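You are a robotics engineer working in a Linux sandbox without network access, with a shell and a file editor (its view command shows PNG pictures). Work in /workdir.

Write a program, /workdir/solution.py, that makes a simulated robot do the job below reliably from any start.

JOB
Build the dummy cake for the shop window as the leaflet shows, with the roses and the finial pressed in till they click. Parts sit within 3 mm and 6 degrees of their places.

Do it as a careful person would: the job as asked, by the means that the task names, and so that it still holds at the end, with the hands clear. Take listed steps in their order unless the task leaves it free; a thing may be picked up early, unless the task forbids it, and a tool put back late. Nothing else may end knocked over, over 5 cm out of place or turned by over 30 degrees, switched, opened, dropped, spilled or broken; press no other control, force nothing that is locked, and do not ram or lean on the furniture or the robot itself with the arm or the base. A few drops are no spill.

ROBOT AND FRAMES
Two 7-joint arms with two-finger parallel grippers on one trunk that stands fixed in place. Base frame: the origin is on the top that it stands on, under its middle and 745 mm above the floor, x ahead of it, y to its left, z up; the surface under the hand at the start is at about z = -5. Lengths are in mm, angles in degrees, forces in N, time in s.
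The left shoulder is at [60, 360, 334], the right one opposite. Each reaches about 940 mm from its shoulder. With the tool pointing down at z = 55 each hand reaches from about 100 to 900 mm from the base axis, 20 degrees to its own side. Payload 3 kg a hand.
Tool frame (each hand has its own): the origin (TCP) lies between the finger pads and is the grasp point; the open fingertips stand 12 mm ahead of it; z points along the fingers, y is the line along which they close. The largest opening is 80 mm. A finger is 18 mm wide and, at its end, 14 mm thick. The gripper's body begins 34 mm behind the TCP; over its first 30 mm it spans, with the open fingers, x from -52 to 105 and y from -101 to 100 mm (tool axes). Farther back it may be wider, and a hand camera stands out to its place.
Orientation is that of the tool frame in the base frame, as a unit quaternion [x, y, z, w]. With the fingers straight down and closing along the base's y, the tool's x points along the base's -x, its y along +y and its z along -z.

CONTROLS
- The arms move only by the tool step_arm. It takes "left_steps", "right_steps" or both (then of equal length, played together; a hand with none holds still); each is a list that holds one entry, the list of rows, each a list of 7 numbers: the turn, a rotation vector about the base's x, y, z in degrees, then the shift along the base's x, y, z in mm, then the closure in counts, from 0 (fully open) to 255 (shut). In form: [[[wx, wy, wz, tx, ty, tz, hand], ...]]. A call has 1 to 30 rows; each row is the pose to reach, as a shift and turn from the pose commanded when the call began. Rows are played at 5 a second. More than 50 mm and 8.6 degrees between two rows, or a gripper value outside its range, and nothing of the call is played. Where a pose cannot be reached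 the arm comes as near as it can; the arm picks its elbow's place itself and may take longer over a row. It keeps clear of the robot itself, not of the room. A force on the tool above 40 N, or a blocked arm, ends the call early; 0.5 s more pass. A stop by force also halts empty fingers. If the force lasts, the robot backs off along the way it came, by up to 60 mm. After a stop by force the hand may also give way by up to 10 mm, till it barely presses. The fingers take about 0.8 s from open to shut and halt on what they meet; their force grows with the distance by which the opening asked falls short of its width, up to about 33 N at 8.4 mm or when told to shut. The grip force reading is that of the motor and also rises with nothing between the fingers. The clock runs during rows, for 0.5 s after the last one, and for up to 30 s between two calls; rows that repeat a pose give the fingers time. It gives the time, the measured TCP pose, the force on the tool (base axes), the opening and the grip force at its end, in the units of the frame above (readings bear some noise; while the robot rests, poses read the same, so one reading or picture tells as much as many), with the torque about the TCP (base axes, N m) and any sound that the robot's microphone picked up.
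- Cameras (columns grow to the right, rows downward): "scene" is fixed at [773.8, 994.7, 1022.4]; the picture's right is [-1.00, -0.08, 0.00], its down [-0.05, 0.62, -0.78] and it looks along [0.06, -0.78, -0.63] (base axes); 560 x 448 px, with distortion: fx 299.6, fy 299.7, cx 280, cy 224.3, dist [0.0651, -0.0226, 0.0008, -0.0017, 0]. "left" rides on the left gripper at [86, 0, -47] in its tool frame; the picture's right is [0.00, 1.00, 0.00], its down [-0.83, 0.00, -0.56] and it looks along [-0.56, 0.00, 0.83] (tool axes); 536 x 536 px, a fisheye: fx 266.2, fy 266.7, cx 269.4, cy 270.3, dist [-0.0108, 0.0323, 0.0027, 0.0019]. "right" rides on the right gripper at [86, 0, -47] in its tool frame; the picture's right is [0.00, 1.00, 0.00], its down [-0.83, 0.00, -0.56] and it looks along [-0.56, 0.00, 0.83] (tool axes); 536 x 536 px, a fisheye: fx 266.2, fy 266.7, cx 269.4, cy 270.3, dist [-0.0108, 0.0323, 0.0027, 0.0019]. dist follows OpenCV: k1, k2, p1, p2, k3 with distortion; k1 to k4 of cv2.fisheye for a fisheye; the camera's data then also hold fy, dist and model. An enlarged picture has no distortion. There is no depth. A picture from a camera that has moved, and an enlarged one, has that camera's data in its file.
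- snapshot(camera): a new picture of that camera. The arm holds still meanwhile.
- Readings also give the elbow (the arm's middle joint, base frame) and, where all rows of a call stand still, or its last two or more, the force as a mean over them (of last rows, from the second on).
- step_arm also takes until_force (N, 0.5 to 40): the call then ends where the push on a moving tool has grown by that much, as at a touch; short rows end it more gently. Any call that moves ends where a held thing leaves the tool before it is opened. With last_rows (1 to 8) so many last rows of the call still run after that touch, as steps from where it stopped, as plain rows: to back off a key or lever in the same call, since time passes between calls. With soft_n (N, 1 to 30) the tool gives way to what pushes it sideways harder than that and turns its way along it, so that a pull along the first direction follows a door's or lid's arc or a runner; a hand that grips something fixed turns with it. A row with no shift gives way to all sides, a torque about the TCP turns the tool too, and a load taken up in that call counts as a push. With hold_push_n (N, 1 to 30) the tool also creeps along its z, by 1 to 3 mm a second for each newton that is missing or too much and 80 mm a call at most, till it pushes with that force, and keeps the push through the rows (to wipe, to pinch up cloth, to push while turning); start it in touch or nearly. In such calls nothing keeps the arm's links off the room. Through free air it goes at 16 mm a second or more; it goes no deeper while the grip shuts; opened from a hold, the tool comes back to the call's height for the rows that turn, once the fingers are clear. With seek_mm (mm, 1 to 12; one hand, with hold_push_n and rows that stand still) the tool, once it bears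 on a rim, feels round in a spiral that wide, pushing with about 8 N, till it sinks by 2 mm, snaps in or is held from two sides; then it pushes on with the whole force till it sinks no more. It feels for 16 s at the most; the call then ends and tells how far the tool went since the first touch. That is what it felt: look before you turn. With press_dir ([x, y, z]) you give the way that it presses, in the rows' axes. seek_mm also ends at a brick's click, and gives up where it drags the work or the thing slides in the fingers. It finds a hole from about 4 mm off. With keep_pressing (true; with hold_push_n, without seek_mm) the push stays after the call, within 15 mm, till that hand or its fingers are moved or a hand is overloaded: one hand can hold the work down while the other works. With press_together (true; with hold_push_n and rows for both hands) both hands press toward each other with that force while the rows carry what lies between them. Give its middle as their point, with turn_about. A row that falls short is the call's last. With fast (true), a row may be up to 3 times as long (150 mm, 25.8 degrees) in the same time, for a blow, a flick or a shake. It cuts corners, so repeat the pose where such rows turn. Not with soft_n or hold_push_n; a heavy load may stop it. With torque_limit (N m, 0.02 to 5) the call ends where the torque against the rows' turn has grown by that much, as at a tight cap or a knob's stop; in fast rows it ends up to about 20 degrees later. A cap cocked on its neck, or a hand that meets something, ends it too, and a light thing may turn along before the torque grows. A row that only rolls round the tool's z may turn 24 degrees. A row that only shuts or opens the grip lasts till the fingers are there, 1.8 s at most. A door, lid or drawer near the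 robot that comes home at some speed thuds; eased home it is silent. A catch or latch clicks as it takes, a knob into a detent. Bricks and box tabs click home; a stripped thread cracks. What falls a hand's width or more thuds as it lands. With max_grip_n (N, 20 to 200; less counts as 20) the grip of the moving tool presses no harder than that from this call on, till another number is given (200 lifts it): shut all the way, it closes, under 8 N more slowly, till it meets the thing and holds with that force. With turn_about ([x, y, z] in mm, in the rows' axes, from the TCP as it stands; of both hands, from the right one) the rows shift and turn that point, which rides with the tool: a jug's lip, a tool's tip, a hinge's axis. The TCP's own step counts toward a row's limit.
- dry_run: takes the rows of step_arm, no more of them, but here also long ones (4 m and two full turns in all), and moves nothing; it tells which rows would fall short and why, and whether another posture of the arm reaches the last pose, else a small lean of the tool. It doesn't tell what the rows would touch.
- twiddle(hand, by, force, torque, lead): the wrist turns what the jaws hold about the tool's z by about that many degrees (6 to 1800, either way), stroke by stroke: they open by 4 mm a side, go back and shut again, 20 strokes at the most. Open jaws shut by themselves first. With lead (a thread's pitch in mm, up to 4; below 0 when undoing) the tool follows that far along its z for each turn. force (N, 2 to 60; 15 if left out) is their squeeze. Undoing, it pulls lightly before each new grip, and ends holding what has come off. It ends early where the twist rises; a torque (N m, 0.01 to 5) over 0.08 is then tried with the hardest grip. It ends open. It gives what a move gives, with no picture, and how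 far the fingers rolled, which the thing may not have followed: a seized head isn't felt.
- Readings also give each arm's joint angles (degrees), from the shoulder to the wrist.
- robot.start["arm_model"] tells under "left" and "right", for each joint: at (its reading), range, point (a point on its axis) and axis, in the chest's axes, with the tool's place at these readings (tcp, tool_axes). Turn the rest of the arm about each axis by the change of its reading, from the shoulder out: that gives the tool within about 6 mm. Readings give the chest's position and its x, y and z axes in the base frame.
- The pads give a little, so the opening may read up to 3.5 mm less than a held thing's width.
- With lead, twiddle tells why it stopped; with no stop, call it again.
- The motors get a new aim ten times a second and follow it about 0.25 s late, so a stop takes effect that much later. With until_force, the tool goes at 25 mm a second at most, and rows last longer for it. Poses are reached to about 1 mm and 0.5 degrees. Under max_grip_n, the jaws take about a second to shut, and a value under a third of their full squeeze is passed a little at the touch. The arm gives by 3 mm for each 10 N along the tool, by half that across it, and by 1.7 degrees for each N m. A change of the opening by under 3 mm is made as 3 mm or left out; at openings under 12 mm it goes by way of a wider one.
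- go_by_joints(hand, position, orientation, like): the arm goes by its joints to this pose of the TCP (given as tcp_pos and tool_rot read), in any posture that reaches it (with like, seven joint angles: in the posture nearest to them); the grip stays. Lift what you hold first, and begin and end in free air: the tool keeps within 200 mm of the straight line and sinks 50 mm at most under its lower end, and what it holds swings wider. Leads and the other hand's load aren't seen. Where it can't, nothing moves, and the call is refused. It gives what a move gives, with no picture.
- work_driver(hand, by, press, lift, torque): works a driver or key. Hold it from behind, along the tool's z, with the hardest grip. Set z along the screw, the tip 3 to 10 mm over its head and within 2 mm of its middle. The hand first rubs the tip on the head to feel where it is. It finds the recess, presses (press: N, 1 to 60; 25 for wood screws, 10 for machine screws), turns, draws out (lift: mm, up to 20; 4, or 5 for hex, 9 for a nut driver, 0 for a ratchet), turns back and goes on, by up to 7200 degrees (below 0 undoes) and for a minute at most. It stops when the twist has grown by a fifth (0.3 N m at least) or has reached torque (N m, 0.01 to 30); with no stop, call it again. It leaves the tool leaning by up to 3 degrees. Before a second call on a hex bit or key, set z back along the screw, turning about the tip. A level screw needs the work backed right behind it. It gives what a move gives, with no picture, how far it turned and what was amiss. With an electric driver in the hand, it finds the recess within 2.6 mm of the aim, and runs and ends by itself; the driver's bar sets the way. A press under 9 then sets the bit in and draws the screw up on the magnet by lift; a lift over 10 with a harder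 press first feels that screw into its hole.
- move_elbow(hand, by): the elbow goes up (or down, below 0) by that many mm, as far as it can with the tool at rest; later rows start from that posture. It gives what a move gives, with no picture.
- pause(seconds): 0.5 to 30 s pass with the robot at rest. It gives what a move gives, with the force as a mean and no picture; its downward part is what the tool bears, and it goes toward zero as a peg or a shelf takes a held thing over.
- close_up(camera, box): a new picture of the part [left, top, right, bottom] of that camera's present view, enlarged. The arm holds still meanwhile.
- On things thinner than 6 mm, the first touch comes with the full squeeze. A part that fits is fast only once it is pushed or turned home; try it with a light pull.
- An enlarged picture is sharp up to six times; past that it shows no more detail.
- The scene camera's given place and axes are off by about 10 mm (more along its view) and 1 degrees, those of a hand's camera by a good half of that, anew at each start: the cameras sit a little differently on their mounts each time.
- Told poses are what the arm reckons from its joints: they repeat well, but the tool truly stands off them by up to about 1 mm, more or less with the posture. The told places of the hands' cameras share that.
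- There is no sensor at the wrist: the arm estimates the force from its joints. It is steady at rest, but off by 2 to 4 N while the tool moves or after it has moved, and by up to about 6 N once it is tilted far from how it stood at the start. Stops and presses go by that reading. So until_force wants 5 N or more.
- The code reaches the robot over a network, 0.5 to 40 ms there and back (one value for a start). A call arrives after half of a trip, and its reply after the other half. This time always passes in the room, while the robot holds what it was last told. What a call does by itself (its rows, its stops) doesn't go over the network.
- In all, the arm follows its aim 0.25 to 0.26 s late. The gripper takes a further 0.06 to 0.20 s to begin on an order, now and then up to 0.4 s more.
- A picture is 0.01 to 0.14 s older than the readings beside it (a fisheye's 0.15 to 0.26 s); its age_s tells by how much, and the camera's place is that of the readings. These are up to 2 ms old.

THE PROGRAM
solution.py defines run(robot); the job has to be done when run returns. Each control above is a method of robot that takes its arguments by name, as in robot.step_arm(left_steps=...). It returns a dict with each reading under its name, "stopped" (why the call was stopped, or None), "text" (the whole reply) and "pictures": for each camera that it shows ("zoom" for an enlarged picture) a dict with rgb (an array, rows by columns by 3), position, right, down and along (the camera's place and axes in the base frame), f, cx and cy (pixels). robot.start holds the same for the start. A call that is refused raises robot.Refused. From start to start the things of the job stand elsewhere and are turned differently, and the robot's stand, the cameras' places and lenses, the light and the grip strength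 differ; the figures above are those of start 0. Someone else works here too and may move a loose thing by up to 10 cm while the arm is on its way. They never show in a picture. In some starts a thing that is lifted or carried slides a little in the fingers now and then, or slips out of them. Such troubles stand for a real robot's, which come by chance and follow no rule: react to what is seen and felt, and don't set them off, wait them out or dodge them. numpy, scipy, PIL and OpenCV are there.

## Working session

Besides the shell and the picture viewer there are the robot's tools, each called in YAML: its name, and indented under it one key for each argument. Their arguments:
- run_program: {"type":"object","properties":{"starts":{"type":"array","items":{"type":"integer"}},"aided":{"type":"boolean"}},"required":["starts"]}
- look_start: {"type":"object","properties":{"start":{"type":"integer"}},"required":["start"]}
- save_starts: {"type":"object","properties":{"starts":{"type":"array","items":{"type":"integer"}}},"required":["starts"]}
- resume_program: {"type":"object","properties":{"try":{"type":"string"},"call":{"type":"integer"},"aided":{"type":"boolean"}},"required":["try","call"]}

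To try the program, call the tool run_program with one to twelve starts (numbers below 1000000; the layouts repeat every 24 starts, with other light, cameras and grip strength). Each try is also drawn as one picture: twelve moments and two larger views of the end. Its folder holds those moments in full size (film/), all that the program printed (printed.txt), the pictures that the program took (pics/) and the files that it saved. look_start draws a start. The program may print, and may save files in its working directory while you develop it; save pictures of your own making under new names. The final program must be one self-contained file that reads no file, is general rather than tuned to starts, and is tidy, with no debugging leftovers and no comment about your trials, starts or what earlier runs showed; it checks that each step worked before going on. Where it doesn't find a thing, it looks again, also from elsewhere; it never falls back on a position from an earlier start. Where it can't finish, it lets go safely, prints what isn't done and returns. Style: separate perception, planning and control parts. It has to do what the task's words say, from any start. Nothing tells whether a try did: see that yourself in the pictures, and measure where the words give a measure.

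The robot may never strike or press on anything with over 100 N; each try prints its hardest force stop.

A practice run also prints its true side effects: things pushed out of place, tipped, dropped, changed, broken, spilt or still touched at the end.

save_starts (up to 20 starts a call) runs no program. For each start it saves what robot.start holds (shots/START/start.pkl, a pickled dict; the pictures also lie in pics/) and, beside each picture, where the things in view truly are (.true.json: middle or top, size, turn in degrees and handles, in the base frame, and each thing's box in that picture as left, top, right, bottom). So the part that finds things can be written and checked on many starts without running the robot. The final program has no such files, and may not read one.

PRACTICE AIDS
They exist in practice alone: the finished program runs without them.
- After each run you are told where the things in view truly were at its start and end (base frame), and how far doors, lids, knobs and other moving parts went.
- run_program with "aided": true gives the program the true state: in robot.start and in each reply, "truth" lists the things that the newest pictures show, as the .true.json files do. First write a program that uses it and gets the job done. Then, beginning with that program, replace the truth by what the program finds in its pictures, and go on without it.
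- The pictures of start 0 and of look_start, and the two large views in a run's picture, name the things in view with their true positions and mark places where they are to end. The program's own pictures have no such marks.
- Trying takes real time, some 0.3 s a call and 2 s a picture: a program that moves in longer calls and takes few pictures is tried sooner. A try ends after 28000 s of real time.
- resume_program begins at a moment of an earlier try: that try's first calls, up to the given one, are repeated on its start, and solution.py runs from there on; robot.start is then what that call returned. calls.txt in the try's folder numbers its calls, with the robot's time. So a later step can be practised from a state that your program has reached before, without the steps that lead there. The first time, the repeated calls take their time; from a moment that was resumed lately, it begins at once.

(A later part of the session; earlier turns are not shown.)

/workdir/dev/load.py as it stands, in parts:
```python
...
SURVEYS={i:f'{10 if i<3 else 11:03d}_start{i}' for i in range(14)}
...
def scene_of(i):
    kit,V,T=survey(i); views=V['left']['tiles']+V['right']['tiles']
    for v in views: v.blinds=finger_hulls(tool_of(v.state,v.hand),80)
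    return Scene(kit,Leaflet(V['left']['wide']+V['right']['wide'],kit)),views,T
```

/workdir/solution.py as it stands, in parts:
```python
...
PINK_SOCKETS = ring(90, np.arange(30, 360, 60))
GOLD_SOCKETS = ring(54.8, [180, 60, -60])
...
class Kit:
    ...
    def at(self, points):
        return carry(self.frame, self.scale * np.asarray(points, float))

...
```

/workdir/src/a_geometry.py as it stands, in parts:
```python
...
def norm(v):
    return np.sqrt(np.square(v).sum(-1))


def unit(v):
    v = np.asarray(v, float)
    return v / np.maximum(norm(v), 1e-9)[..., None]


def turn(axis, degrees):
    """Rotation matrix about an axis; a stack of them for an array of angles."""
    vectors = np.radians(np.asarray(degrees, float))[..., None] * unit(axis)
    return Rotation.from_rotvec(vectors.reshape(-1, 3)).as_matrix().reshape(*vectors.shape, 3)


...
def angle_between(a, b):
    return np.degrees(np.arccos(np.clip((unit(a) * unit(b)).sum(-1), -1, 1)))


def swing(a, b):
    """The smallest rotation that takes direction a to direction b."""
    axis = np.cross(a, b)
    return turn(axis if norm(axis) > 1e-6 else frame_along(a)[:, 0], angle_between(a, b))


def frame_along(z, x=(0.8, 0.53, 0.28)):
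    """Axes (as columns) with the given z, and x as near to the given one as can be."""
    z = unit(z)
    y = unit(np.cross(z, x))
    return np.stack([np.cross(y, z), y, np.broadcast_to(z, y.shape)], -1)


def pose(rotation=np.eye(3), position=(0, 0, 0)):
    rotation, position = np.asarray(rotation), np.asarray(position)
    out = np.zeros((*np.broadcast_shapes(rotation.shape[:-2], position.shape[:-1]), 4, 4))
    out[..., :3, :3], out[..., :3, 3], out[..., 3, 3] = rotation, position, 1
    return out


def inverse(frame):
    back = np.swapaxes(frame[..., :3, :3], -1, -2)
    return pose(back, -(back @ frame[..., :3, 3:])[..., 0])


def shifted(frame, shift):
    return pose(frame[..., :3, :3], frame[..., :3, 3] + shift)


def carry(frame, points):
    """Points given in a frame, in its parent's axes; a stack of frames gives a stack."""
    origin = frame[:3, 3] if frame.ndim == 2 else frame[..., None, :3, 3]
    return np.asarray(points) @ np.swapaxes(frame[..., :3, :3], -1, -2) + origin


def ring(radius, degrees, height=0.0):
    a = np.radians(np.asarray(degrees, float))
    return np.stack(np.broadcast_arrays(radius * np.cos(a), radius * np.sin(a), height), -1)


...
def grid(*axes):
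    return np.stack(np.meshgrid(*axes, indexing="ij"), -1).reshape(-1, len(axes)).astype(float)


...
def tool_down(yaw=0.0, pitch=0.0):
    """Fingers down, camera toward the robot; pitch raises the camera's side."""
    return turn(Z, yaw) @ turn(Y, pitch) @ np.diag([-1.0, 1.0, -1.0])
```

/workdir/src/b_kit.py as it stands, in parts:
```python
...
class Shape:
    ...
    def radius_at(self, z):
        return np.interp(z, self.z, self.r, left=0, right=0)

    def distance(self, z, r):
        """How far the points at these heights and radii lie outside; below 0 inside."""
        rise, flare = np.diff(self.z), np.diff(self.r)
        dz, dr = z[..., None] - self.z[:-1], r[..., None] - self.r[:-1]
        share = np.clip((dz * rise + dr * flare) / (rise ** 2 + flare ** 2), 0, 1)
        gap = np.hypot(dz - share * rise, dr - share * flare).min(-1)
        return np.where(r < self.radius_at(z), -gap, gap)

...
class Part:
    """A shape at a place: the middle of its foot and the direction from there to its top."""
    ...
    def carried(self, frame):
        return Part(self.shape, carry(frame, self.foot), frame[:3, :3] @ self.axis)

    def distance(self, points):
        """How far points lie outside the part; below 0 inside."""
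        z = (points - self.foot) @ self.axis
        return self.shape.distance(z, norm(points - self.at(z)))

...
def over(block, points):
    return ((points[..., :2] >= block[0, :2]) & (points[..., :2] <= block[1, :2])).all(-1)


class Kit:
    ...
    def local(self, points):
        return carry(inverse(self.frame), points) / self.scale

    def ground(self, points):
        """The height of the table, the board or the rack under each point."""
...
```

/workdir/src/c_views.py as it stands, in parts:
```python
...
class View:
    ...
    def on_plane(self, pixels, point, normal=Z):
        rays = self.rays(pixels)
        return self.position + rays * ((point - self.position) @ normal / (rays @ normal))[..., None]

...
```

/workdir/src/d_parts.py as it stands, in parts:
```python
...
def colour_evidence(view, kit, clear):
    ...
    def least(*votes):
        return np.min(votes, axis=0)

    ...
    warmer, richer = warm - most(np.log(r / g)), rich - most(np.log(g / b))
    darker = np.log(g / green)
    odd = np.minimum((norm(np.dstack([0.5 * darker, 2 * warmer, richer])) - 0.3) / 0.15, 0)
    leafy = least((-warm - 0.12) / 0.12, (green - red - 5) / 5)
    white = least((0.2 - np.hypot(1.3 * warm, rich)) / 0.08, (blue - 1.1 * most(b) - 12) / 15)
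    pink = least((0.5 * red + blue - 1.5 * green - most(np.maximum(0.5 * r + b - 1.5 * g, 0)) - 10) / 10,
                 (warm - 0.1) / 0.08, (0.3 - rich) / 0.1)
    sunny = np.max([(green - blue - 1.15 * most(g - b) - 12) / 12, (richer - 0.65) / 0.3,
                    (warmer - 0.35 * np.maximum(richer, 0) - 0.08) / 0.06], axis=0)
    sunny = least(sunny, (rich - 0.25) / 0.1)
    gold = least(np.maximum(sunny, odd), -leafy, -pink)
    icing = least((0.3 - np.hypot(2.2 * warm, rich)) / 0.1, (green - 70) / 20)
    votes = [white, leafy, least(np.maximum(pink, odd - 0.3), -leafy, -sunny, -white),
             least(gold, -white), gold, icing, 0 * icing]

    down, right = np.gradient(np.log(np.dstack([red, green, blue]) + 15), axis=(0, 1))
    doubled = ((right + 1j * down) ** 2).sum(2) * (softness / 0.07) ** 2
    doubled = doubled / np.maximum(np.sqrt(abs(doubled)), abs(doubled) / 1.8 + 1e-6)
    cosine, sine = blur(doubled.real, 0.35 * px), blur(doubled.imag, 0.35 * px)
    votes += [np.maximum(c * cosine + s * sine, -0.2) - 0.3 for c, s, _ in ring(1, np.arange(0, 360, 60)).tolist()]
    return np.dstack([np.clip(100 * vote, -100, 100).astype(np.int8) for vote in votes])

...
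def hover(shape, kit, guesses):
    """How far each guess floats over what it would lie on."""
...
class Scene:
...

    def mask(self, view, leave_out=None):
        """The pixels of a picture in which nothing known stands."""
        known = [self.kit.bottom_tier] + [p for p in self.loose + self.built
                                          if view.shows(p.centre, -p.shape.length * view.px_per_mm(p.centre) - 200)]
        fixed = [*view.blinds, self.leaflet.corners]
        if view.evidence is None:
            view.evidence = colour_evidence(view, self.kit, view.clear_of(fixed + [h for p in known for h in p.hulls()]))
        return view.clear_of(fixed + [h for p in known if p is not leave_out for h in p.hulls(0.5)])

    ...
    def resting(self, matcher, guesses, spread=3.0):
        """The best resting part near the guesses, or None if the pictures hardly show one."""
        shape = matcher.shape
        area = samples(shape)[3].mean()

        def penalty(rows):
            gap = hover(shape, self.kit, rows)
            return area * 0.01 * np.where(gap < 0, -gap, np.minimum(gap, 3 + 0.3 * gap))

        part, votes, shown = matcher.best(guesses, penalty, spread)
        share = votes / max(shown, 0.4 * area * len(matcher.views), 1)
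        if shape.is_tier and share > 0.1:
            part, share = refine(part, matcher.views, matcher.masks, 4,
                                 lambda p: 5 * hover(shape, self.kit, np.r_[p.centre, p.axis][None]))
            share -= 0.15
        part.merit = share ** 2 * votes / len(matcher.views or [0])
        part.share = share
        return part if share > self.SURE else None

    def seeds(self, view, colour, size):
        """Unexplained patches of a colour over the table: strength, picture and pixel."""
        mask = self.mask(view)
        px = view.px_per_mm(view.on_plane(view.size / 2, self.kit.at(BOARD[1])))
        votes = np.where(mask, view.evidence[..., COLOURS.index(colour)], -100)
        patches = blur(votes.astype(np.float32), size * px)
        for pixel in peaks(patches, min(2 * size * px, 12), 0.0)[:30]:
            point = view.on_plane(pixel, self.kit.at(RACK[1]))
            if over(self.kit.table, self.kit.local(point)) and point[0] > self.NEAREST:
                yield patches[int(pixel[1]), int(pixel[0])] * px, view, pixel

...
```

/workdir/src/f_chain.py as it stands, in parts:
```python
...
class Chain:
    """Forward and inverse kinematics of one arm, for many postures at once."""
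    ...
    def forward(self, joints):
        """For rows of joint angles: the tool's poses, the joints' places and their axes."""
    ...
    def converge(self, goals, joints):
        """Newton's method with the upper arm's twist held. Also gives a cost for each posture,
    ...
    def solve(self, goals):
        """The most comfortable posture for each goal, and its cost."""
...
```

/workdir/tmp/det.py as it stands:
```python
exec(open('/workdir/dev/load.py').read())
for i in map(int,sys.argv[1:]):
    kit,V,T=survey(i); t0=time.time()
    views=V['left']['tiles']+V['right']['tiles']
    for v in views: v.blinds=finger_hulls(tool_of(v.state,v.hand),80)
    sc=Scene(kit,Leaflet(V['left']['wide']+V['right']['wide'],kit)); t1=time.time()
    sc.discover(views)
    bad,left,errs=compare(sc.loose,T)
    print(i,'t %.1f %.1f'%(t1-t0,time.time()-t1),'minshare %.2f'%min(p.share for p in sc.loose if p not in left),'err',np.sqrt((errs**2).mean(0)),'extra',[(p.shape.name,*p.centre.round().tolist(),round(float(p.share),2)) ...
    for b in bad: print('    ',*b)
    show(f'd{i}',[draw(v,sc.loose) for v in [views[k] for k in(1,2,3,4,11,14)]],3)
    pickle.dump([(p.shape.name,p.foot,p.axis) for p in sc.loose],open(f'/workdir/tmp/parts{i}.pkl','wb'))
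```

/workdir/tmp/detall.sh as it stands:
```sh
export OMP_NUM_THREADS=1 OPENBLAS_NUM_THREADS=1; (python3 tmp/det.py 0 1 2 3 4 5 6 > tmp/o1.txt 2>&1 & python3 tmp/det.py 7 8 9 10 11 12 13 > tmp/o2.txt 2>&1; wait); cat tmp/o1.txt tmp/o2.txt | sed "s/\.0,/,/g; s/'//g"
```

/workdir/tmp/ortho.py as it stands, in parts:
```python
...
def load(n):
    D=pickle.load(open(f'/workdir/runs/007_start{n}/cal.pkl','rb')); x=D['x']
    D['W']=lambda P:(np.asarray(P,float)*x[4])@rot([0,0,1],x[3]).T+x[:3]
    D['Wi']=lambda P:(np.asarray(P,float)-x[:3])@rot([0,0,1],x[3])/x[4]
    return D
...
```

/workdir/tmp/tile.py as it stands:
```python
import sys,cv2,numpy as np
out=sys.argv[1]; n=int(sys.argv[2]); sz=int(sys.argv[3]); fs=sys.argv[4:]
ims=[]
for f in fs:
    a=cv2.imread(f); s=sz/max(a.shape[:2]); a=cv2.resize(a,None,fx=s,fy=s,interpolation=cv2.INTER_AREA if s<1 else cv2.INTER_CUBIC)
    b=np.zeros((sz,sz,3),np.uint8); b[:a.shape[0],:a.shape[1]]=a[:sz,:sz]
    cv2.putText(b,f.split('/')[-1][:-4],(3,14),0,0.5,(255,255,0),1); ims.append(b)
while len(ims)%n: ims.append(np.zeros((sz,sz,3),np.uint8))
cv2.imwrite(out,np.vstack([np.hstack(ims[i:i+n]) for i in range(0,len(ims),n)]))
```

```bash
cd /workdir && python3 - <<'EOF'
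p='src/d_parts.py'; s=open(p).read()
s=s.replace("(warmer - 0.35 * np.maximum(richer, 0) - 0.08) / 0.06]","(warmer - 0.28 * np.maximum(richer, 0) - 0.02 - 3 / g) / 0.04]")
s=s.replace("least(gold, -white), gold, icing","least(gold, -white), np.maximum(gold, np.minimum(white, 0.4)), icing")
s=s.replace('''            point = view.on_plane(pixel, self.kit.at(RACK[1]))
            if over(self.kit.table, self.kit.local(point)) and point[0] > self.NEAREST:
''','''            if self.on_table(view.on_plane(pixel, self.kit.at(BOARD[1]))):
''')
s=s.replace('''    def mask(self, view''','''    def on_table(self, point):
        return point[0] > self.NEAREST and over(self.kit.table + [[0, 20, 0], [10, -20, 0]], self.kit.local(point))

    def mask(self, view''')
s=s.replace("return part if share > self.SURE else None","return part if share > self.SURE and self.on_table(part.centre) else None")
s=s.replace('''            return area * 0.01 * np.where(gap < 0, -gap, np.minimum(gap, 3 + 0.3 * gap))''','''            on_its_tip = (shape.name == "pillar") & (rows[:, 5] < -0.9 * shape.length / 2)
            return area * 0.01 * (np.where(gap < 0, -gap, np.minimum(gap, 3 + 0.3 * gap)) + 30 * on_its_tip)''')
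open(p,'w').write(s)
EOF
bash tmp/detall.sh
```

```text
0 t 0.3 12.4 minshare 0.59 err [1.24 0.7  0.54 3.14] extra [(yellow rose, 589, 508, 7, 0.89), (finial, 733, -192, 22, 0.82)]
1 t 0.3 13.3 minshare 0.65 err [0.47 0.58 0.54 1.22] extra [(yellow rose, 452, 335, 8, 0.7), (finial, 639, -288, 23, 0.89)]
2 t 0.2 13.7 minshare 0.51 err [0.38 0.58 0.76 3.42] extra [(yellow rose, 360, 267, 16, 0.49), (finial, 663, -131, 16, 0.65)]
     pink rose [464, 378, 23.0] [-0.3, 1, -0.1] 0 10 0.71
3 t 0.3 13.7 minshare 0.57 err [0.4  0.9  1.06 3.47] extra [(yellow rose, 659, 247, 26, 0.88), (finial, 677, -265, 21, 0.88)]
4 t 0.2 13.8 minshare 0.41 err [0.5  0.53 0.67 2.69] extra [(yellow rose, 438, 290, 21, 0.8), (finial, 674, -150, 24, 0.71)]
5 t 0.2 18.5 minshare 0.41 err [ 1.39  1.29  0.6  18.89] extra [(yellow rose, 495, 262, 10, 0.81), (finial, 672, -388, 20, 0.9)]
     pillar [419, 57, 18.0] [-4.5, 3.5, -0.3] 50 75 0.73
6 t 0.2 10.6 minshare 0.46 err [0.47 0.88 0.67 2.25] extra [(yellow rose, 631, 178, 14, 0.75), (finial, 666, -278, 10, 0.87)]
7 t 0.3 13.0 minshare 0.32 err [0.77 0.61 0.95 2.77] extra [(yellow rose, 693, 329, 8, 0.82), (finial, 779, -200, 9, 0.8)]
8 t 0.3 13.5 minshare 0.45 err [0.65 0.54 0.77 2.43] extra [(yellow rose, 606, 231, 18, 0.7), (finial, 670, -116, 17, 0.78)]
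9 t 0.2 13.8 minshare 0.53 err [0.65 0.85 0.66 5.  ] extra [(yellow rose, 687, 114, 9, 0.79), (finial, 694, -179, 5, 0.85)]
     pink rose [396, 206, 17.0] [-0.4, 1.2, -0.4] 90 -14 0.68
     pink rose [390, 360, 3.0] [-0.9, 0.4, 0.4] 90 -10 0.77
10 t 0.2 11.1 minshare 0.38 err [0.6  0.49 0.67 3.14] extra [(yellow rose, 471, 355, 10, 0.53), (finial, 696, -264, 10, 0.91)]
11 t 0.2 19.3 minshare 0.71 err [0.49 0.43 0.67 2.99] extra [(finial, 718, -68, 7, 0.91), (yellow rose, 428, 411, 4, 0.87)]
12 t 0.3 14.6 minshare 0.53 err [0.47 0.87 0.99 2.76] extra [(yellow rose, 668, 438, 19, 0.84), (finial, 562, -118, 22, 0.87)]
13 t 0.3 13.4 minshare 0.42 err [0.59 0.57 0.73 3.64] extra [(yellow rose, 731, 146, 10, 0.81), (finial, 731, -1, 12, 0.84)]
```

```bash
cd /workdir
python3 tmp/tile.py tmp/v.png 3 560 shots/5/pics/*scene*.png shots/3/pics/*scene*.png shots/2/pics/*scene*.png; ls runs/011_start5/film | head -20
```

```text
00_0s.png
01_6s.png
02_12s.png
03_17s.png
04_25s.png
05_32s.png
06_32s.png
07_38s.png
08_44s.png
09_52s.png
10_58s.png
11_61s.png
```

View /workdir/tmp/v.png

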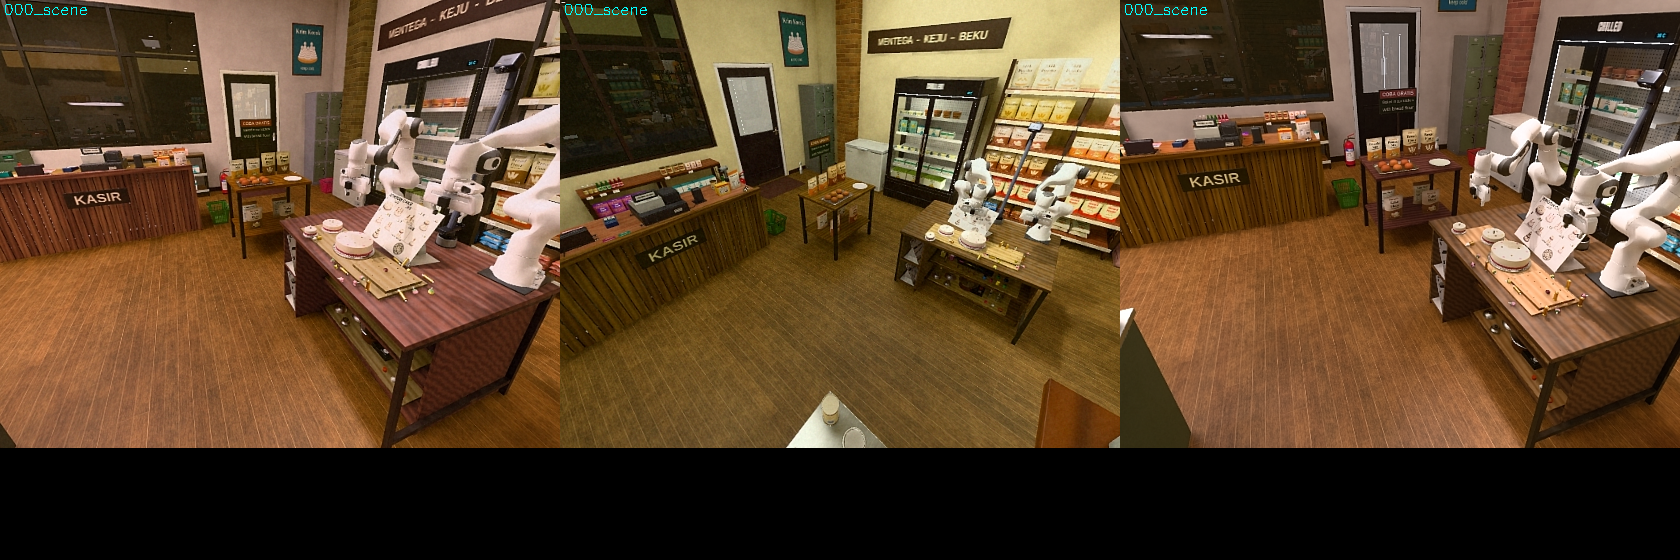

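```bash
cd /workdir && cat > src/g_planner.py <<'EOF'
# ======================================================================================
# Planning: free space, grips and routes
# ======================================================================================

def balls(radius, *axes):
    return grid(*axes, [radius])


# The hand as balls (x, y, z, radius) in the tool's frame; a finger's y counts from its pad.
FINGER = np.vstack([balls(0, np.linspace(-8.8, 8.8, 5), [0, 7, 14], [12.4]),
                    balls(0, [-8.8, 0, 8.8], [0, 14], [3, -6]),
                    balls(5, [-5.5, 5.5], [15], [-16]), balls(5, [-5.5, 5.5], [5, 21.5], [-29])])
BODY = np.vstack([balls(12, [-10, 10], np.linspace(-90, 90, 13), [-46]),
                  balls(27, [0], np.linspace(-78, 78, 6), [-75]),
                  balls(12, [-42, -27], [-30, -10, 10, 30], [-54]),
                  balls(17, [-37], [-25, 0, 25], [-82]),
                  balls(17, [93], [0], [-58]), balls(12, [42, 66], [0], [-64]),
                  balls(54, [0], [0], [-125, -170]), balls(26, [0], [-72, 72], [-135])])
PAD_MIDDLE = 3.0 * Z
HOVER = 75.0        # from this height over a grip the fingers clear every loose part

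# A part is gripped at this height over its foot, where it is this thick.
GRIP_PLACES = {"pink rose": (24, 22.4), "yellow rose": (24, 22.4), "pillar": (45, 16.2),
               "finial": (15, 27.2), "middle tier": (70, 15.6), "top tier": (59.6, 14.8)}

# A grip's lean is the angle from the tool's x, where the camera is, to the gripped part's
# foot. With these leans the camera sees the foot, and the hand can stand the part upright.
SETTING_LEANS = [30, 40, 45, 50, 55, 60, 65, 75, 90]


@dataclass(eq=False)
class Move:
    """A pose for an arm's tool, with the posture and the opening that go with it."""
    arm: object
    tool: np.ndarray
    posture: np.ndarray
    width: float
    cost: float


def grip_axes(axes, closings, leans):
    """The tool's axes for grips across parts' axes."""
    leans = np.radians(leans)[..., None]
    x = -axes * np.cos(leans) - np.cross(closings, axes) * np.sin(leans)
    return np.stack(np.broadcast_arrays(x, closings, np.cross(x, closings)), -1)


def grip_poses(rotations, points, shifts):
    """Poses with the pads' middle at the points, then shifted (sideways, up) along the pads."""
    closings = rotations[..., 1]
    up = unit(Z - closings * closings[..., 2:])
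    return pose(rotations, points - rotations @ PAD_MIDDLE
                + shifts[..., :1] * np.cross(up, closings) + shifts[..., 1:] * up)


def grip_options(part):
    """Ways to grip a part, as arrays: the tool's poses, the part's thickness between the
    pads, the lean (-1 if the grip is not across the axis) and how unsafe the grip is."""
    shape, options = part.shape, []
    height, thickness = np.multiply(GRIP_PLACES[shape.name], shape.scale)
    level = frame_along(part.axis, Z + 1e-3 * X)
    shifts = grid([0], [0]) if shape.is_tier else grid([0, -4, 4], [0, 2, 3.5, 5, 6.5, 8])

    def add(rotations, height, thickness, leans, risk):
        i, k = grid(range(len(rotations)), range(len(shifts))).astype(int).T
        tools = grip_poses(rotations[i], part.at(height), shifts[k])
        thickness, leans, risk = (np.broadcast_to(a, len(rotations))[i] for a in (thickness, leans, risk))
        risk = risk + (norm(shifts[k]) / 6) ** 4 + norm(shifts[k]) / 10 + 6 * tools[:, 2, 1] ** 2
        sane = (tools[:, 2, 2] < -0.38) & (abs(tools[:, 2, 1]) < 0.6)
        options.append((tools[sane], thickness[sane], leans[sane], risk[sane]))

    other_leans = [lean for lean in range(0, 360, 15) if lean not in SETTING_LEANS]
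    rolls, leans = grid(np.arange(0, 360, 15), [90] if shape.is_tier else SETTING_LEANS + other_leans).T
    across = grip_axes(part.axis, ring(1, rolls) @ level.T, leans)
    add(across, height, thickness, leans, 0)
    if shape.name in ("pillar", "finial"):
        for z in {"pillar": (29, 17, 60), "finial": (41.5,)}[shape.name]:
            add(across[leans % 30 == 0], z * shape.scale, 2 * shape.radius, -1, 0.7 + abs(z - 35) / 20)
    if not shape.is_tier:
        rolls, ends = grid(np.arange(-45, 46, 15), [1, -1]).T
        closings, ahead = ends[:, None] * part.axis, -ring(1, rolls) @ level.T
        add(np.stack([np.cross(closings, ahead), closings, ahead], -1), shape.length / 2, shape.length, -1, 2.5)
    if shape.is_rose:
        plumb = np.array([tool_down(*angles) for angles in grid(np.arange(0, 360, 10), [-20, 0, 20, 40])])
        skew = abs(plumb[..., 1] @ part.axis)
        add(plumb[skew < 0.8], height, thickness, -1, 1 + 4 * skew[skew < 0.8] ** 2)
    return [np.concatenate(column) for column in zip(*options)]


def cheapest(costs, assess, limit=np.inf, batch=120):
    """The cheapest move. assess turns a batch of indices into moves, adding to their costs."""
    best, order = None, np.argsort(costs)
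    for first in range(0, len(order), batch):
        chosen = order[first:first + batch]
        chosen = chosen[costs[chosen] < limit - 0.3]
        if not len(chosen):
            break
        for move in assess(chosen):
            if move.cost < limit:
                best, limit = move, move.cost
    return best


class Planner:
    def __init__(self, scene, arms):
        self.scene, self.kit, self.arms = scene, scene.kit, arms
        kit, leaflet, half = scene.kit, scene.leaflet, scene.leaflet.half_width + 4
        self.blocks = [(inverse(kit.frame), block * kit.scale) for block in (kit.table, BOARD, RACK)]
        self.blocks += [(inverse(leaflet.frame), np.array([[-8, -half, 0], [2, half, leaflet.HEIGHT * half]])),
                        (inverse(leaflet.stand), np.array([[-220, -half, -9], [0, half, 0]]))]

    def gap(self, spheres, ignore=(), ground=True):
        """The least distance of each set of balls from the things on the table, up to 60 mm."""
        points, radii = spheres[..., :3].reshape(-1, 3), spheres[..., 3].ravel()
        gaps = np.full(len(points), 60.0)
        for into, (low, high) in self.blocks[0 if ground else 3:]:
            out = abs(carry(into, points) - (low + high) / 2) - (high - low) / 2
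            gaps = np.minimum(gaps, norm(np.maximum(out, 0)) + np.minimum(out.max(1), 0) - radii)
        low, high = (points - radii[:, None]).min(0, initial=1e6), (points + radii[:, None]).max(0, initial=-1e6)
        for part in [self.kit.bottom_tier] + self.scene.loose + self.scene.built:
            reach = np.hypot(part.shape.length / 2, part.shape.radius) + 25
            if part not in ignore and norm(np.clip(part.centre, low, high) - part.centre) < reach:
                near = np.nonzero(norm(points - part.centre) - radii < reach)[0]
                gaps[near] = np.minimum(gaps[near], part.distance(points[near]) - radii[near] - 0.5)
        return gaps.reshape(spheres.shape[:-1]).min(-1)

    @staticmethod
    def hand_balls(tools, widths):
        finger = FINGER + np.multiply.outer(np.broadcast_to(widths, len(tools)) / 2, [[0, 1, 0, 0]])
        local = np.concatenate([finger, finger * [1, -1, 1, 1], np.tile(BODY, (len(tools), 1, 1))], 1)
        return np.concatenate([carry(tools, local[..., :3]), local[..., 3:]], 2)

    @staticmethod
    def load_balls(tools, held):
        shape = held.shape
        if shape.is_tier:
            points = carry(held.frame, ring(shape.radius - 8, np.arange(0, 360, 20), np.c_[[8, 40]]).reshape(-1, 3))
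            radii = np.full(len(points), 10.0)
        else:
            z = np.linspace(0.08, 0.92, 9) * shape.length
            points, radii = held.at(z), np.minimum(shape.radius_at(z), np.minimum(z, shape.length - z))
        return np.insert(carry(tools, points), 3, radii, 2)

    @staticmethod
    def arm_balls(arm, postures):
        _, places, axes = arm.chain.forward(postures)
        elbow, wrist, flange = places[:, 3], places[:, 5], places[:, 6]
        points = [elbow + share * (wrist - elbow) for share in (0, 0.25, 0.5, 0.75, 1)]
        points += [wrist + 70 * axes[:, 5], wrist - 70 * axes[:, 5], flange]
        return np.insert(np.stack(points, 1), 3, [100, 100, 90, 85, 70, 60, 60, 65], 2)

    def arm_gap(self, arm, postures, tools):
        """How far an arm's links stay from the things on the table, and arm and hand from
        the other arm."""
        other = next(a for a in self.arms if a is not arm)
        others = np.vstack([self.arm_balls(other, other.joints)[0], self.hand_balls(other.pose[None], 80)[0, ::3]])
        links = self.arm_balls(arm, postures)
        mine = np.concatenate([links, self.hand_balls(tools, 80)[:, ::3]], 1)[:, :, None]
        apart = norm(mine[..., :3] - others[:, :3]) - mine[..., 3] - others[:, 3]
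        return np.minimum(self.gap(links), apart.min((1, 2), initial=60) - 15)

    def assess(self, arm, tools, widths, costs, ignore=(), margin=0.0, rise=HOVER):
        """Yields the index and the move for each pose that the arm can come down to."""
        widths, costs = np.broadcast_to(widths, len(tools)), np.broadcast_to(costs, len(tools))
        k = np.nonzero(norm(tools[:, :3, 3] - 200 * tools[:, :3, 2] - arm.chain.shoulder) < 800)[0]
        gaps = self.gap(self.hand_balls(tools[k], widths[k]), ignore) - margin
        k, gaps = k[gaps > 0.3], gaps[gaps > 0.3]
        if not len(k):
            return
        postures, strain = arm.chain.solve(tools[k])
        k, gaps, postures, strain = (a[np.isfinite(strain)] for a in (k, gaps, postures, strain))
        if not len(k):
            return
        strain += arm.chain.converge(shifted(tools[k], rise * Z), postures)[1]
        room = self.arm_gap(arm, postures, tools[k])
        for height in (12, 30):
            gaps = np.minimum(gaps, self.gap(self.hand_balls(shifted(tools[k], height * Z), widths[k]), ignore))
        total = (costs[k] + strain / 2 + 1.5 * np.exp(-gaps / 2) + np.exp(-room / 15)
                 + abs(tools[k, 1, 3] - arm.chain.shoulder[1]) / 600)
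        for i in np.nonzero(np.isfinite(total) & (room > 3) & (gaps > 0.3))[0]:
            yield k[i], Move(arm, tools[k[i]], postures[i], widths[k[i]], total[i])

    def choose(self, arm, tools, widths=80.0, costs=0.0, **options):
        return min((move for _, move in self.assess(arm, tools, widths, costs, **options)),
                   key=lambda move: move.cost, default=None)

    def setting(self, arm, held, foot, yaws=np.arange(0, 360, 10), **options):
        """How the arm can stand a part, given in the tool's frame, upright on a spot."""
        rotations = turn(Z, yaws) @ swing(held.axis, Z)
        width = GRIP_PLACES[held.shape.name][1] * held.shape.scale + 9
        return self.choose(arm, pose(rotations, foot - rotations @ held.foot), width, **{"rise": 45, **options})

    def lean_costs(self, arm, shape, foot):
        """For each lean that will do: how hard it is to stand such a part on a spot with it."""
        costs = {}
        for lean in SETTING_LEANS:
            axis = -turn(Y, -lean) @ X
            held = Part(shape, PAD_MIDDLE - axis * GRIP_PLACES[shape.name][0] * shape.scale, axis)
            move = self.setting(arm, held, foot, np.arange(0, 360, 15), margin=0.5 if shape.is_rose else 2)
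            if move:
                costs[lean] = move.cost + (max(0, 70 - lean) / 25) ** 2
        return costs

    def grip(self, arm, part, lean_costs, detour=8.0, limit=np.inf, shun=()):
        """The best grip on a part. One whose lean has no cost given is charged the detour
        of laying the part down and gripping it anew; one like a shunned pose costs more."""
        tools, thickness, leans, risk = grip_options(part)
        tilt = angle_between(tools[:, :3, 2], -Z)
        to_level = np.degrees(np.arcsin(np.minimum(abs(tools[:, :3, 2] @ part.axis), 1)))
        direct = np.array([lean_costs.get(lean, np.inf) for lean in leans])
        costs = risk + np.minimum(direct, detour + tilt / 60 + (to_level / 40) ** 4)
        for tool in shun:
            costs += 3 * (np.einsum("nij,ij->n", tools[:, :3, :3], tool[:3, :3]) > 2.85)
        i, spare = grid(range(len(tools)), [9, 4.5]).T
        i = i.astype(int)
        tools, widths, costs = tools[i], np.minimum(thickness[i] + spare, 80), costs[i] + 1.2 * (spare < 9)

        def assess(k):
            hand = self.hand_balls(tools[k], widths[k])
            k = k[(part.distance(hand[..., :3]) - hand[..., 3]).min(1) > 0.5]
            return [move for _, move in self.assess(arm, tools[k], widths[k], costs[k], [part])]

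        return cheapest(costs, assess, limit)

    def free_spots(self, radius):
        """Level places with nothing near them, and a cost for each."""
        spots = self.kit.at(grid(np.arange(-200, 121, 20), np.arange(-533, 534, 26), [0]))
        spots[:, 2] = self.kit.ground(spots)
        around = self.kit.ground(spots[:, None] + ring(radius, np.arange(0, 360, 20)))
        spots = spots[(abs(around - spots[:, 2:]) > 1).sum(1) < 2]
        room = self.gap(np.insert(spots + 10 * Z, 3, radius, 1)[:, None], ground=False)
        costs = (self.kit.at(RACK[1])[2] - spots[:, 2]) / 20 + np.exp(-room / 15)
        return spots[room > 3], costs[room > 3]

    def laying(self, arm, held, lean_costs):
        """How to lay a held part down so that it can be gripped with one of these leans."""
        shape = held.shape
        height, thickness = np.multiply(GRIP_PLACES[shape.name], shape.scale)
        spots, spot_costs = self.free_spots(shape.length / 2 + 12)
        spot_costs = spot_costs + norm(spots - arm.pose[:3, 3]) / 500
        k, yaws, leans = grid(np.argsort(spot_costs)[:60], np.arange(0, 360, 30) + self.kit.yaw,
                              [lean for lean in lean_costs if lean <= 60]).T
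        k, axes = k.astype(int), ring(1, yaws)
        centres = spots[k] + (shape.radius + 0.5) * Z
        costs = spot_costs[k] + [lean_costs[lean] for lean in leans]
        regrips = grip_poses(grip_axes(axes, np.cross(axes, Z), leans),
                             centres + (height - shape.length / 2) * axes, np.array([0, 15.0 - shape.radius]))
        slope = np.degrees(np.arcsin(held.axis[2]))

        def assess(chosen):
            for i, regrip in self.assess(arm, regrips[chosen], thickness + 30, costs[chosen]):
                regrip.index = chosen[i]
                yield regrip

        def lay_for(chosen):
            fits = list(self.assess(arm, regrips[chosen], thickness + 30, costs[chosen]))
            if not fits:
                return []
            i, share = grid(range(len(fits)), [0, 0.25, 0.5, 0.75] if abs(slope) > 20 else [0]).T
            i = i.astype(int)
            j = chosen[[index for index, _ in fits]][i]
            tips = np.radians(-slope * share)[:, None]
            aims = axes[j] * np.cos(tips) + Z * np.sin(tips)
            rotations = frame_along(aims, -Z) @ frame_along(held.axis, Z + 1e-3 * X).T
            rests = centres[j] - (hover(shape, self.kit, np.hstack([centres[j], aims]))[:, None] - 1) * Z
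            total = np.array([move.cost for _, move in fits])[i] + abs(slope * share) / 8
            return [move for _, move in self.assess(arm, pose(rotations, rests - rotations @ held.centre),
                                                    min(arm.width + 12, 80), total)]

        return cheapest(costs + 2, lay_for)

    def route(self, move, held=None):
        """Postures on the way to a move: the lowest arch that keeps well clear of everything."""
        arm, start = move.arm, move.arm.pose
        for level in (0, 140, 200, 270, 340, 410, 480):
            tops = np.array([shifted(tool, max(0, level - tool[2, 3]) * Z) for tool in (start, move.tool)])
            ends = np.array([arm.joints, move.posture])
            vias = np.clip(arm.chain.converge(tops, ends)[0], np.minimum(arm.chain.low, ends),
                           np.maximum(arm.chain.high, ends))
            stops = [ends[0], *vias, ends[1]]
            way = np.vstack([np.linspace(a, b, int(abs(b - a).max() / 2) + 2) for a, b in zip(stops, stops[1:])])
            tools = arm.chain.forward(way)[0]
            gaps = np.minimum(self.gap(self.hand_balls(tools, arm.width)), self.arm_gap(arm, way, tools) + 15)
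            if held:
                gaps = np.minimum(gaps, self.gap(self.load_balls(tools, held)))
            away = [norm(way - way[end]) for end in (0, -1)]
            if (gaps > np.minimum(22, np.minimum(gaps[0] + away[0] / 2, gaps[-1] + away[1] / 2) - 3)).all():
                return stops[1:]
        return None


EOF
python3 - <<'EOF'
p='/workdir/src/g_planner.py'; s=open(p).read()
a=s.index("        def assess(chosen):\n            for i, regrip"); b=s.index("        def lay_for")
open(p,'w').write(s[:a]+s[b:])
EOF
cat >> dev/load.py <<'EOF'
class FakeArm:
    def __init__(s,start,name):
        s.name=name; s.side=1 if name=='left' else -1; s.width=80
        s.chain=Chain(start["arm_model"][name],pose(np.transpose(start["chest axes"]),start["chest position"]))
        s.park()
    def park(s): s.pose=pose(tool_down(s.side*25),[420,s.side*530,380]); s.joints=s.chain.solve(s.pose)[0][0]
def lean_of(m,part): f=-m.tool[:3,:3].T@part.axis; return round(float(np.degrees(np.arctan2(f[2],f[0])))),round(float(np.degrees(np.arcsin(np.clip(f[1],-1,1)))))
EOF
cat > tmp/plan.py <<'EOF'
exec(open('/workdir/dev/load.py').read())
for i in map(int,sys.argv[1:]):
    sc,views,T=scene_of(i); kit=sc.kit
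    start=pickle.load(open(f'/workdir/runs/{SURVEYS[i]}/pics.pkl','rb')); arms=[FakeArm(start,'left'),FakeArm(start,'right')]
    sc.loose=[Part(kit.shapes[n],f,a) for n,f,a in pickle.load(open(f'/workdir/tmp/parts{i}.pkl','rb'))]
    P=Planner(sc,arms); t0=time.time(); out=[]
    z1=49.6; z2=z1+52.6; z3=z2+49.6
    jobs=[('pink rose',p) for p in PINK_SOCKETS]+[('pillar',p) for p in GOLD_SOCKETS]+[('middle tier',z1*Z)]+[('yellow rose',p+z2*Z) for p in YELLOW_SOCKETS]+[('pillar',p+z2*Z) for p in UPPER_GOLD_SOCKETS]+[('top tier',z3*Z),('finial',(z3+46.9)*Z)]
    for name,p in jobs:
        sh=kit.shapes[name]; foot=kit.at(p)-(0 if sh.is_tier else sh.seat)*Z
        LC={a:({90:0} if sh.is_tier else P.lean_costs(a,sh,foot)) for a in arms}; best=None
        for part in sc.loose:
            if part.shape is sh:
                for a in arms:
                    m=P.grip(a,part,LC[a],limit=best[0].cost if best else np.inf) if LC[a] else None
                    if m: best=(m,part)
        if not best: out.append(f'\n  FAIL {name} {[list(c) for c in LC.values()]} {[(kit.local(q.centre).round(),q.axis) for q in sc.loose if q.shape is sh]}\n'); continue
        m,part=best; sc.loose.remove(part); txt=f'{name[:3]}:{m.arm.name[0]}{lean_of(m,part)[0]}'+(f's{lean_of(m,part)[1]}' if lean_of(m,part)[1] else '')+f'={m.cost:.0f}'
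        held=part.carried(inverse(m.tool)); a=m.arm
        up=P.choose(a,shifted(m.tool,HOVER*Z)[None],rise=0)
        if not up or P.route(up) is None: txt+='NOROUTE'
        a.pose,a.joints,a.width=shifted(m.tool,HOVER*Z),up.posture if up else m.posture,m.width-9
        if not(lean_of(m,part)[0] in LC[a] and lean_of(m,part)[1]==0):
            l=P.laying(a,held,LC[a])
            if not l: txt+='NOLAY'
            else:
                if P.route(P.choose(a,shifted(l.tool,HOVER*Z)[None],rise=0),held) is None: txt+='NOROUTE2'
                q=held.carried(l.tool); q.axis=unit(q.axis*[1,1,0]); q.foot[2]=kit.ground(q.centre)+sh.radius; sc.loose.append(q); g=P.grip(a,q,LC[a]); sc.loose.remove(q); txt+=f'>{lean_of(g,q)[0]}={g.cost:.0f}' if g else 'NOREGRIP'
        a.park(); out.append(txt); sc.built.append(Part(sh,foot,Z))
    print(i,'%.0fs'%(time.time()-t0),*out,flush=True)
EOF
export OMP_NUM_THREADS=1 OPENBLAS_NUM_THREADS=1; timeout 500 python3 tmp/plan.py 0 1
```

```text
0 14s pin:l90=2 pin:l15=9NOLAY pin:l0s-23=11NOLAY pin:l0=12NOLAY pin:l-154s-90=12NOLAY pin:l146s-39=12NOLAY pil:l75=1 pil:l75=1 pil:l40=7 mid:r90=0 yel:l180=9NOLAY yel:l0=9NOLAY yel:l-165=10NOLAY pil:l45=4 pil:l30=5 pil:l-15=10NOLAY top:r90=0 fin:r180=9NOLAY
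1 11s 
  FAIL pink rose [[], []] [(array([137., 272., -65.]), array([ 0.77,  0.63, -0.01])), (array([ 51., 446., -79.]), array([0.89, 0.45, 0.03])), (array([135., 452., -79.]), array([0.19, 0.98, 0.05])), (array([ 154., -104.,  -65.]), array([ 0.37,  0.93, -0.03])), (array([169., 222., -75.]), array([ 0.88,  0.38, -0.29])), (array([-117.,  226.,  -64.]), array([-0.71, -0.71, -0.02]))]
 
  FAIL pink rose [[], []] [(array([137., 272., -65.]), array([ 0.77,  0.63, -0.01])), (array([ 51., 446., -79.]), array([0.89, 0.45, 0.03])), (array([135., 452., -79.]), array([0.19, 0.98, 0.05])), (array([ 154., -104.,  -65.]), array([ 0.37,  0.93, -0.03])), (array([169., 222., -75.]), array([ 0.88,  0.38, -0.29])), (array([-117.,  226.,  -64.]), array([-0.71, -0.71, -0.02]))]
 
  FAIL pink rose [[], []] [(array([137., 272., -65.]), array([ 0.77,  0.63, -0.01])), (array([ 51., 446., -79.]), array([0.89, 0.45, 0.03])), (array([135., 452., -79.]), array([0.19, 0.98, 0.05])), (array([ 154., -104.,  -65.]), array([ 0.37,  0.93, -0.03])), (array([169., 222., -75.]), array([ 0.88,  0.38, -0.29])), (array([-117.,  226.,  -64.]), array([-0.71, -0.71, -0.02]))]
 
  FAIL pink rose [[], []] [(array([137., 272., -65.]), array([ 0.77,  0.63, -0.01])), (array([ 51., 446., -79.]), array([0.89, 0.45, 0.03])), (array([135., 452., -79.]), array([0.19, 0.98, 0.05])), (array([ 154., -104.,  -65.]), array([ 0.37,  0.93, -0.03])), (array([169., 222., -75.]), array([ 0.88,  0.38, -0.29])), (array([-117.,  226.,  -64.]), array([-0.71, -0.71, -0.02]))]
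 
  FAIL pink rose [[], []] [(array([137., 272., -65.]), array([ 0.77,  0.63, -0.01])), (array([ 51., 446., -79.]), array([0.89, 0.45, 0.03])), (array([135., 452., -79.]), array([0.19, 0.98, 0.05])), (array([ 154., -104.,  -65.]), array([ 0.37,  0.93, -0.03])), (array([169., 222., -75.]), array([ 0.88,  0.38, -0.29])), (array([-117.,  226.,  -64.]), array([-0.71, -0.71, -0.02]))]
 
  FAIL pink rose [[], []] [(array([137., 272., -65.]), array([ 0.77,  0.63, -0.01])), (array([ 51., 446., -79.]), array([0.89, 0.45, 0.03])), (array([135., 452., -79.]), array([0.19, 0.98, 0.05])), (array([ 154., -104.,  -65.]), array([ 0.37,  0.93, -0.03])), (array([169., 222., -75.]), array([ 0.88,  0.38, -0.29])), (array([-117.,  226.,  -64.]), array([-0.71, -0.71, -0.02]))]
 pil:l75=1 pil:l75=1 pil:r75=1 mid:r90=0 
  FAIL yellow rose [[], []] [(array([-161.,  415.,  -74.]), array([-0.  ,  0.01, -1.  ])), (array([-54., 439., -78.]), array([-0.94,  0.33,  0.03])), (array([-132.,  349.,  -65.]), array([ 1.  , -0.01, -0.03]))]
 
  FAIL yellow rose [[], []] [(array([-161.,  415.,  -74.]), array([-0.  ,  0.01, -1.  ])), (array([-54., 439., -78.]), array([-0.94,  0.33,  0.03])), (array([-132.,  349.,  -65.]), array([ 1.  , -0.01, -0.03]))]
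 
  FAIL yellow rose [[], []] [(array([-161.,  415.,  -74.]), array([-0.  ,  0.01, -1.  ])), (array([-54., 439., -78.]), array([-0.94,  0.33,  0.03])), (array([-132.,  349.,  -65.]), array([ 1.  , -0.01, -0.03]))]
 pil:l50=3 pil:l30=9 pil:l30=15NOLAY top:r90=0 fin:r0=9NOLAY
```

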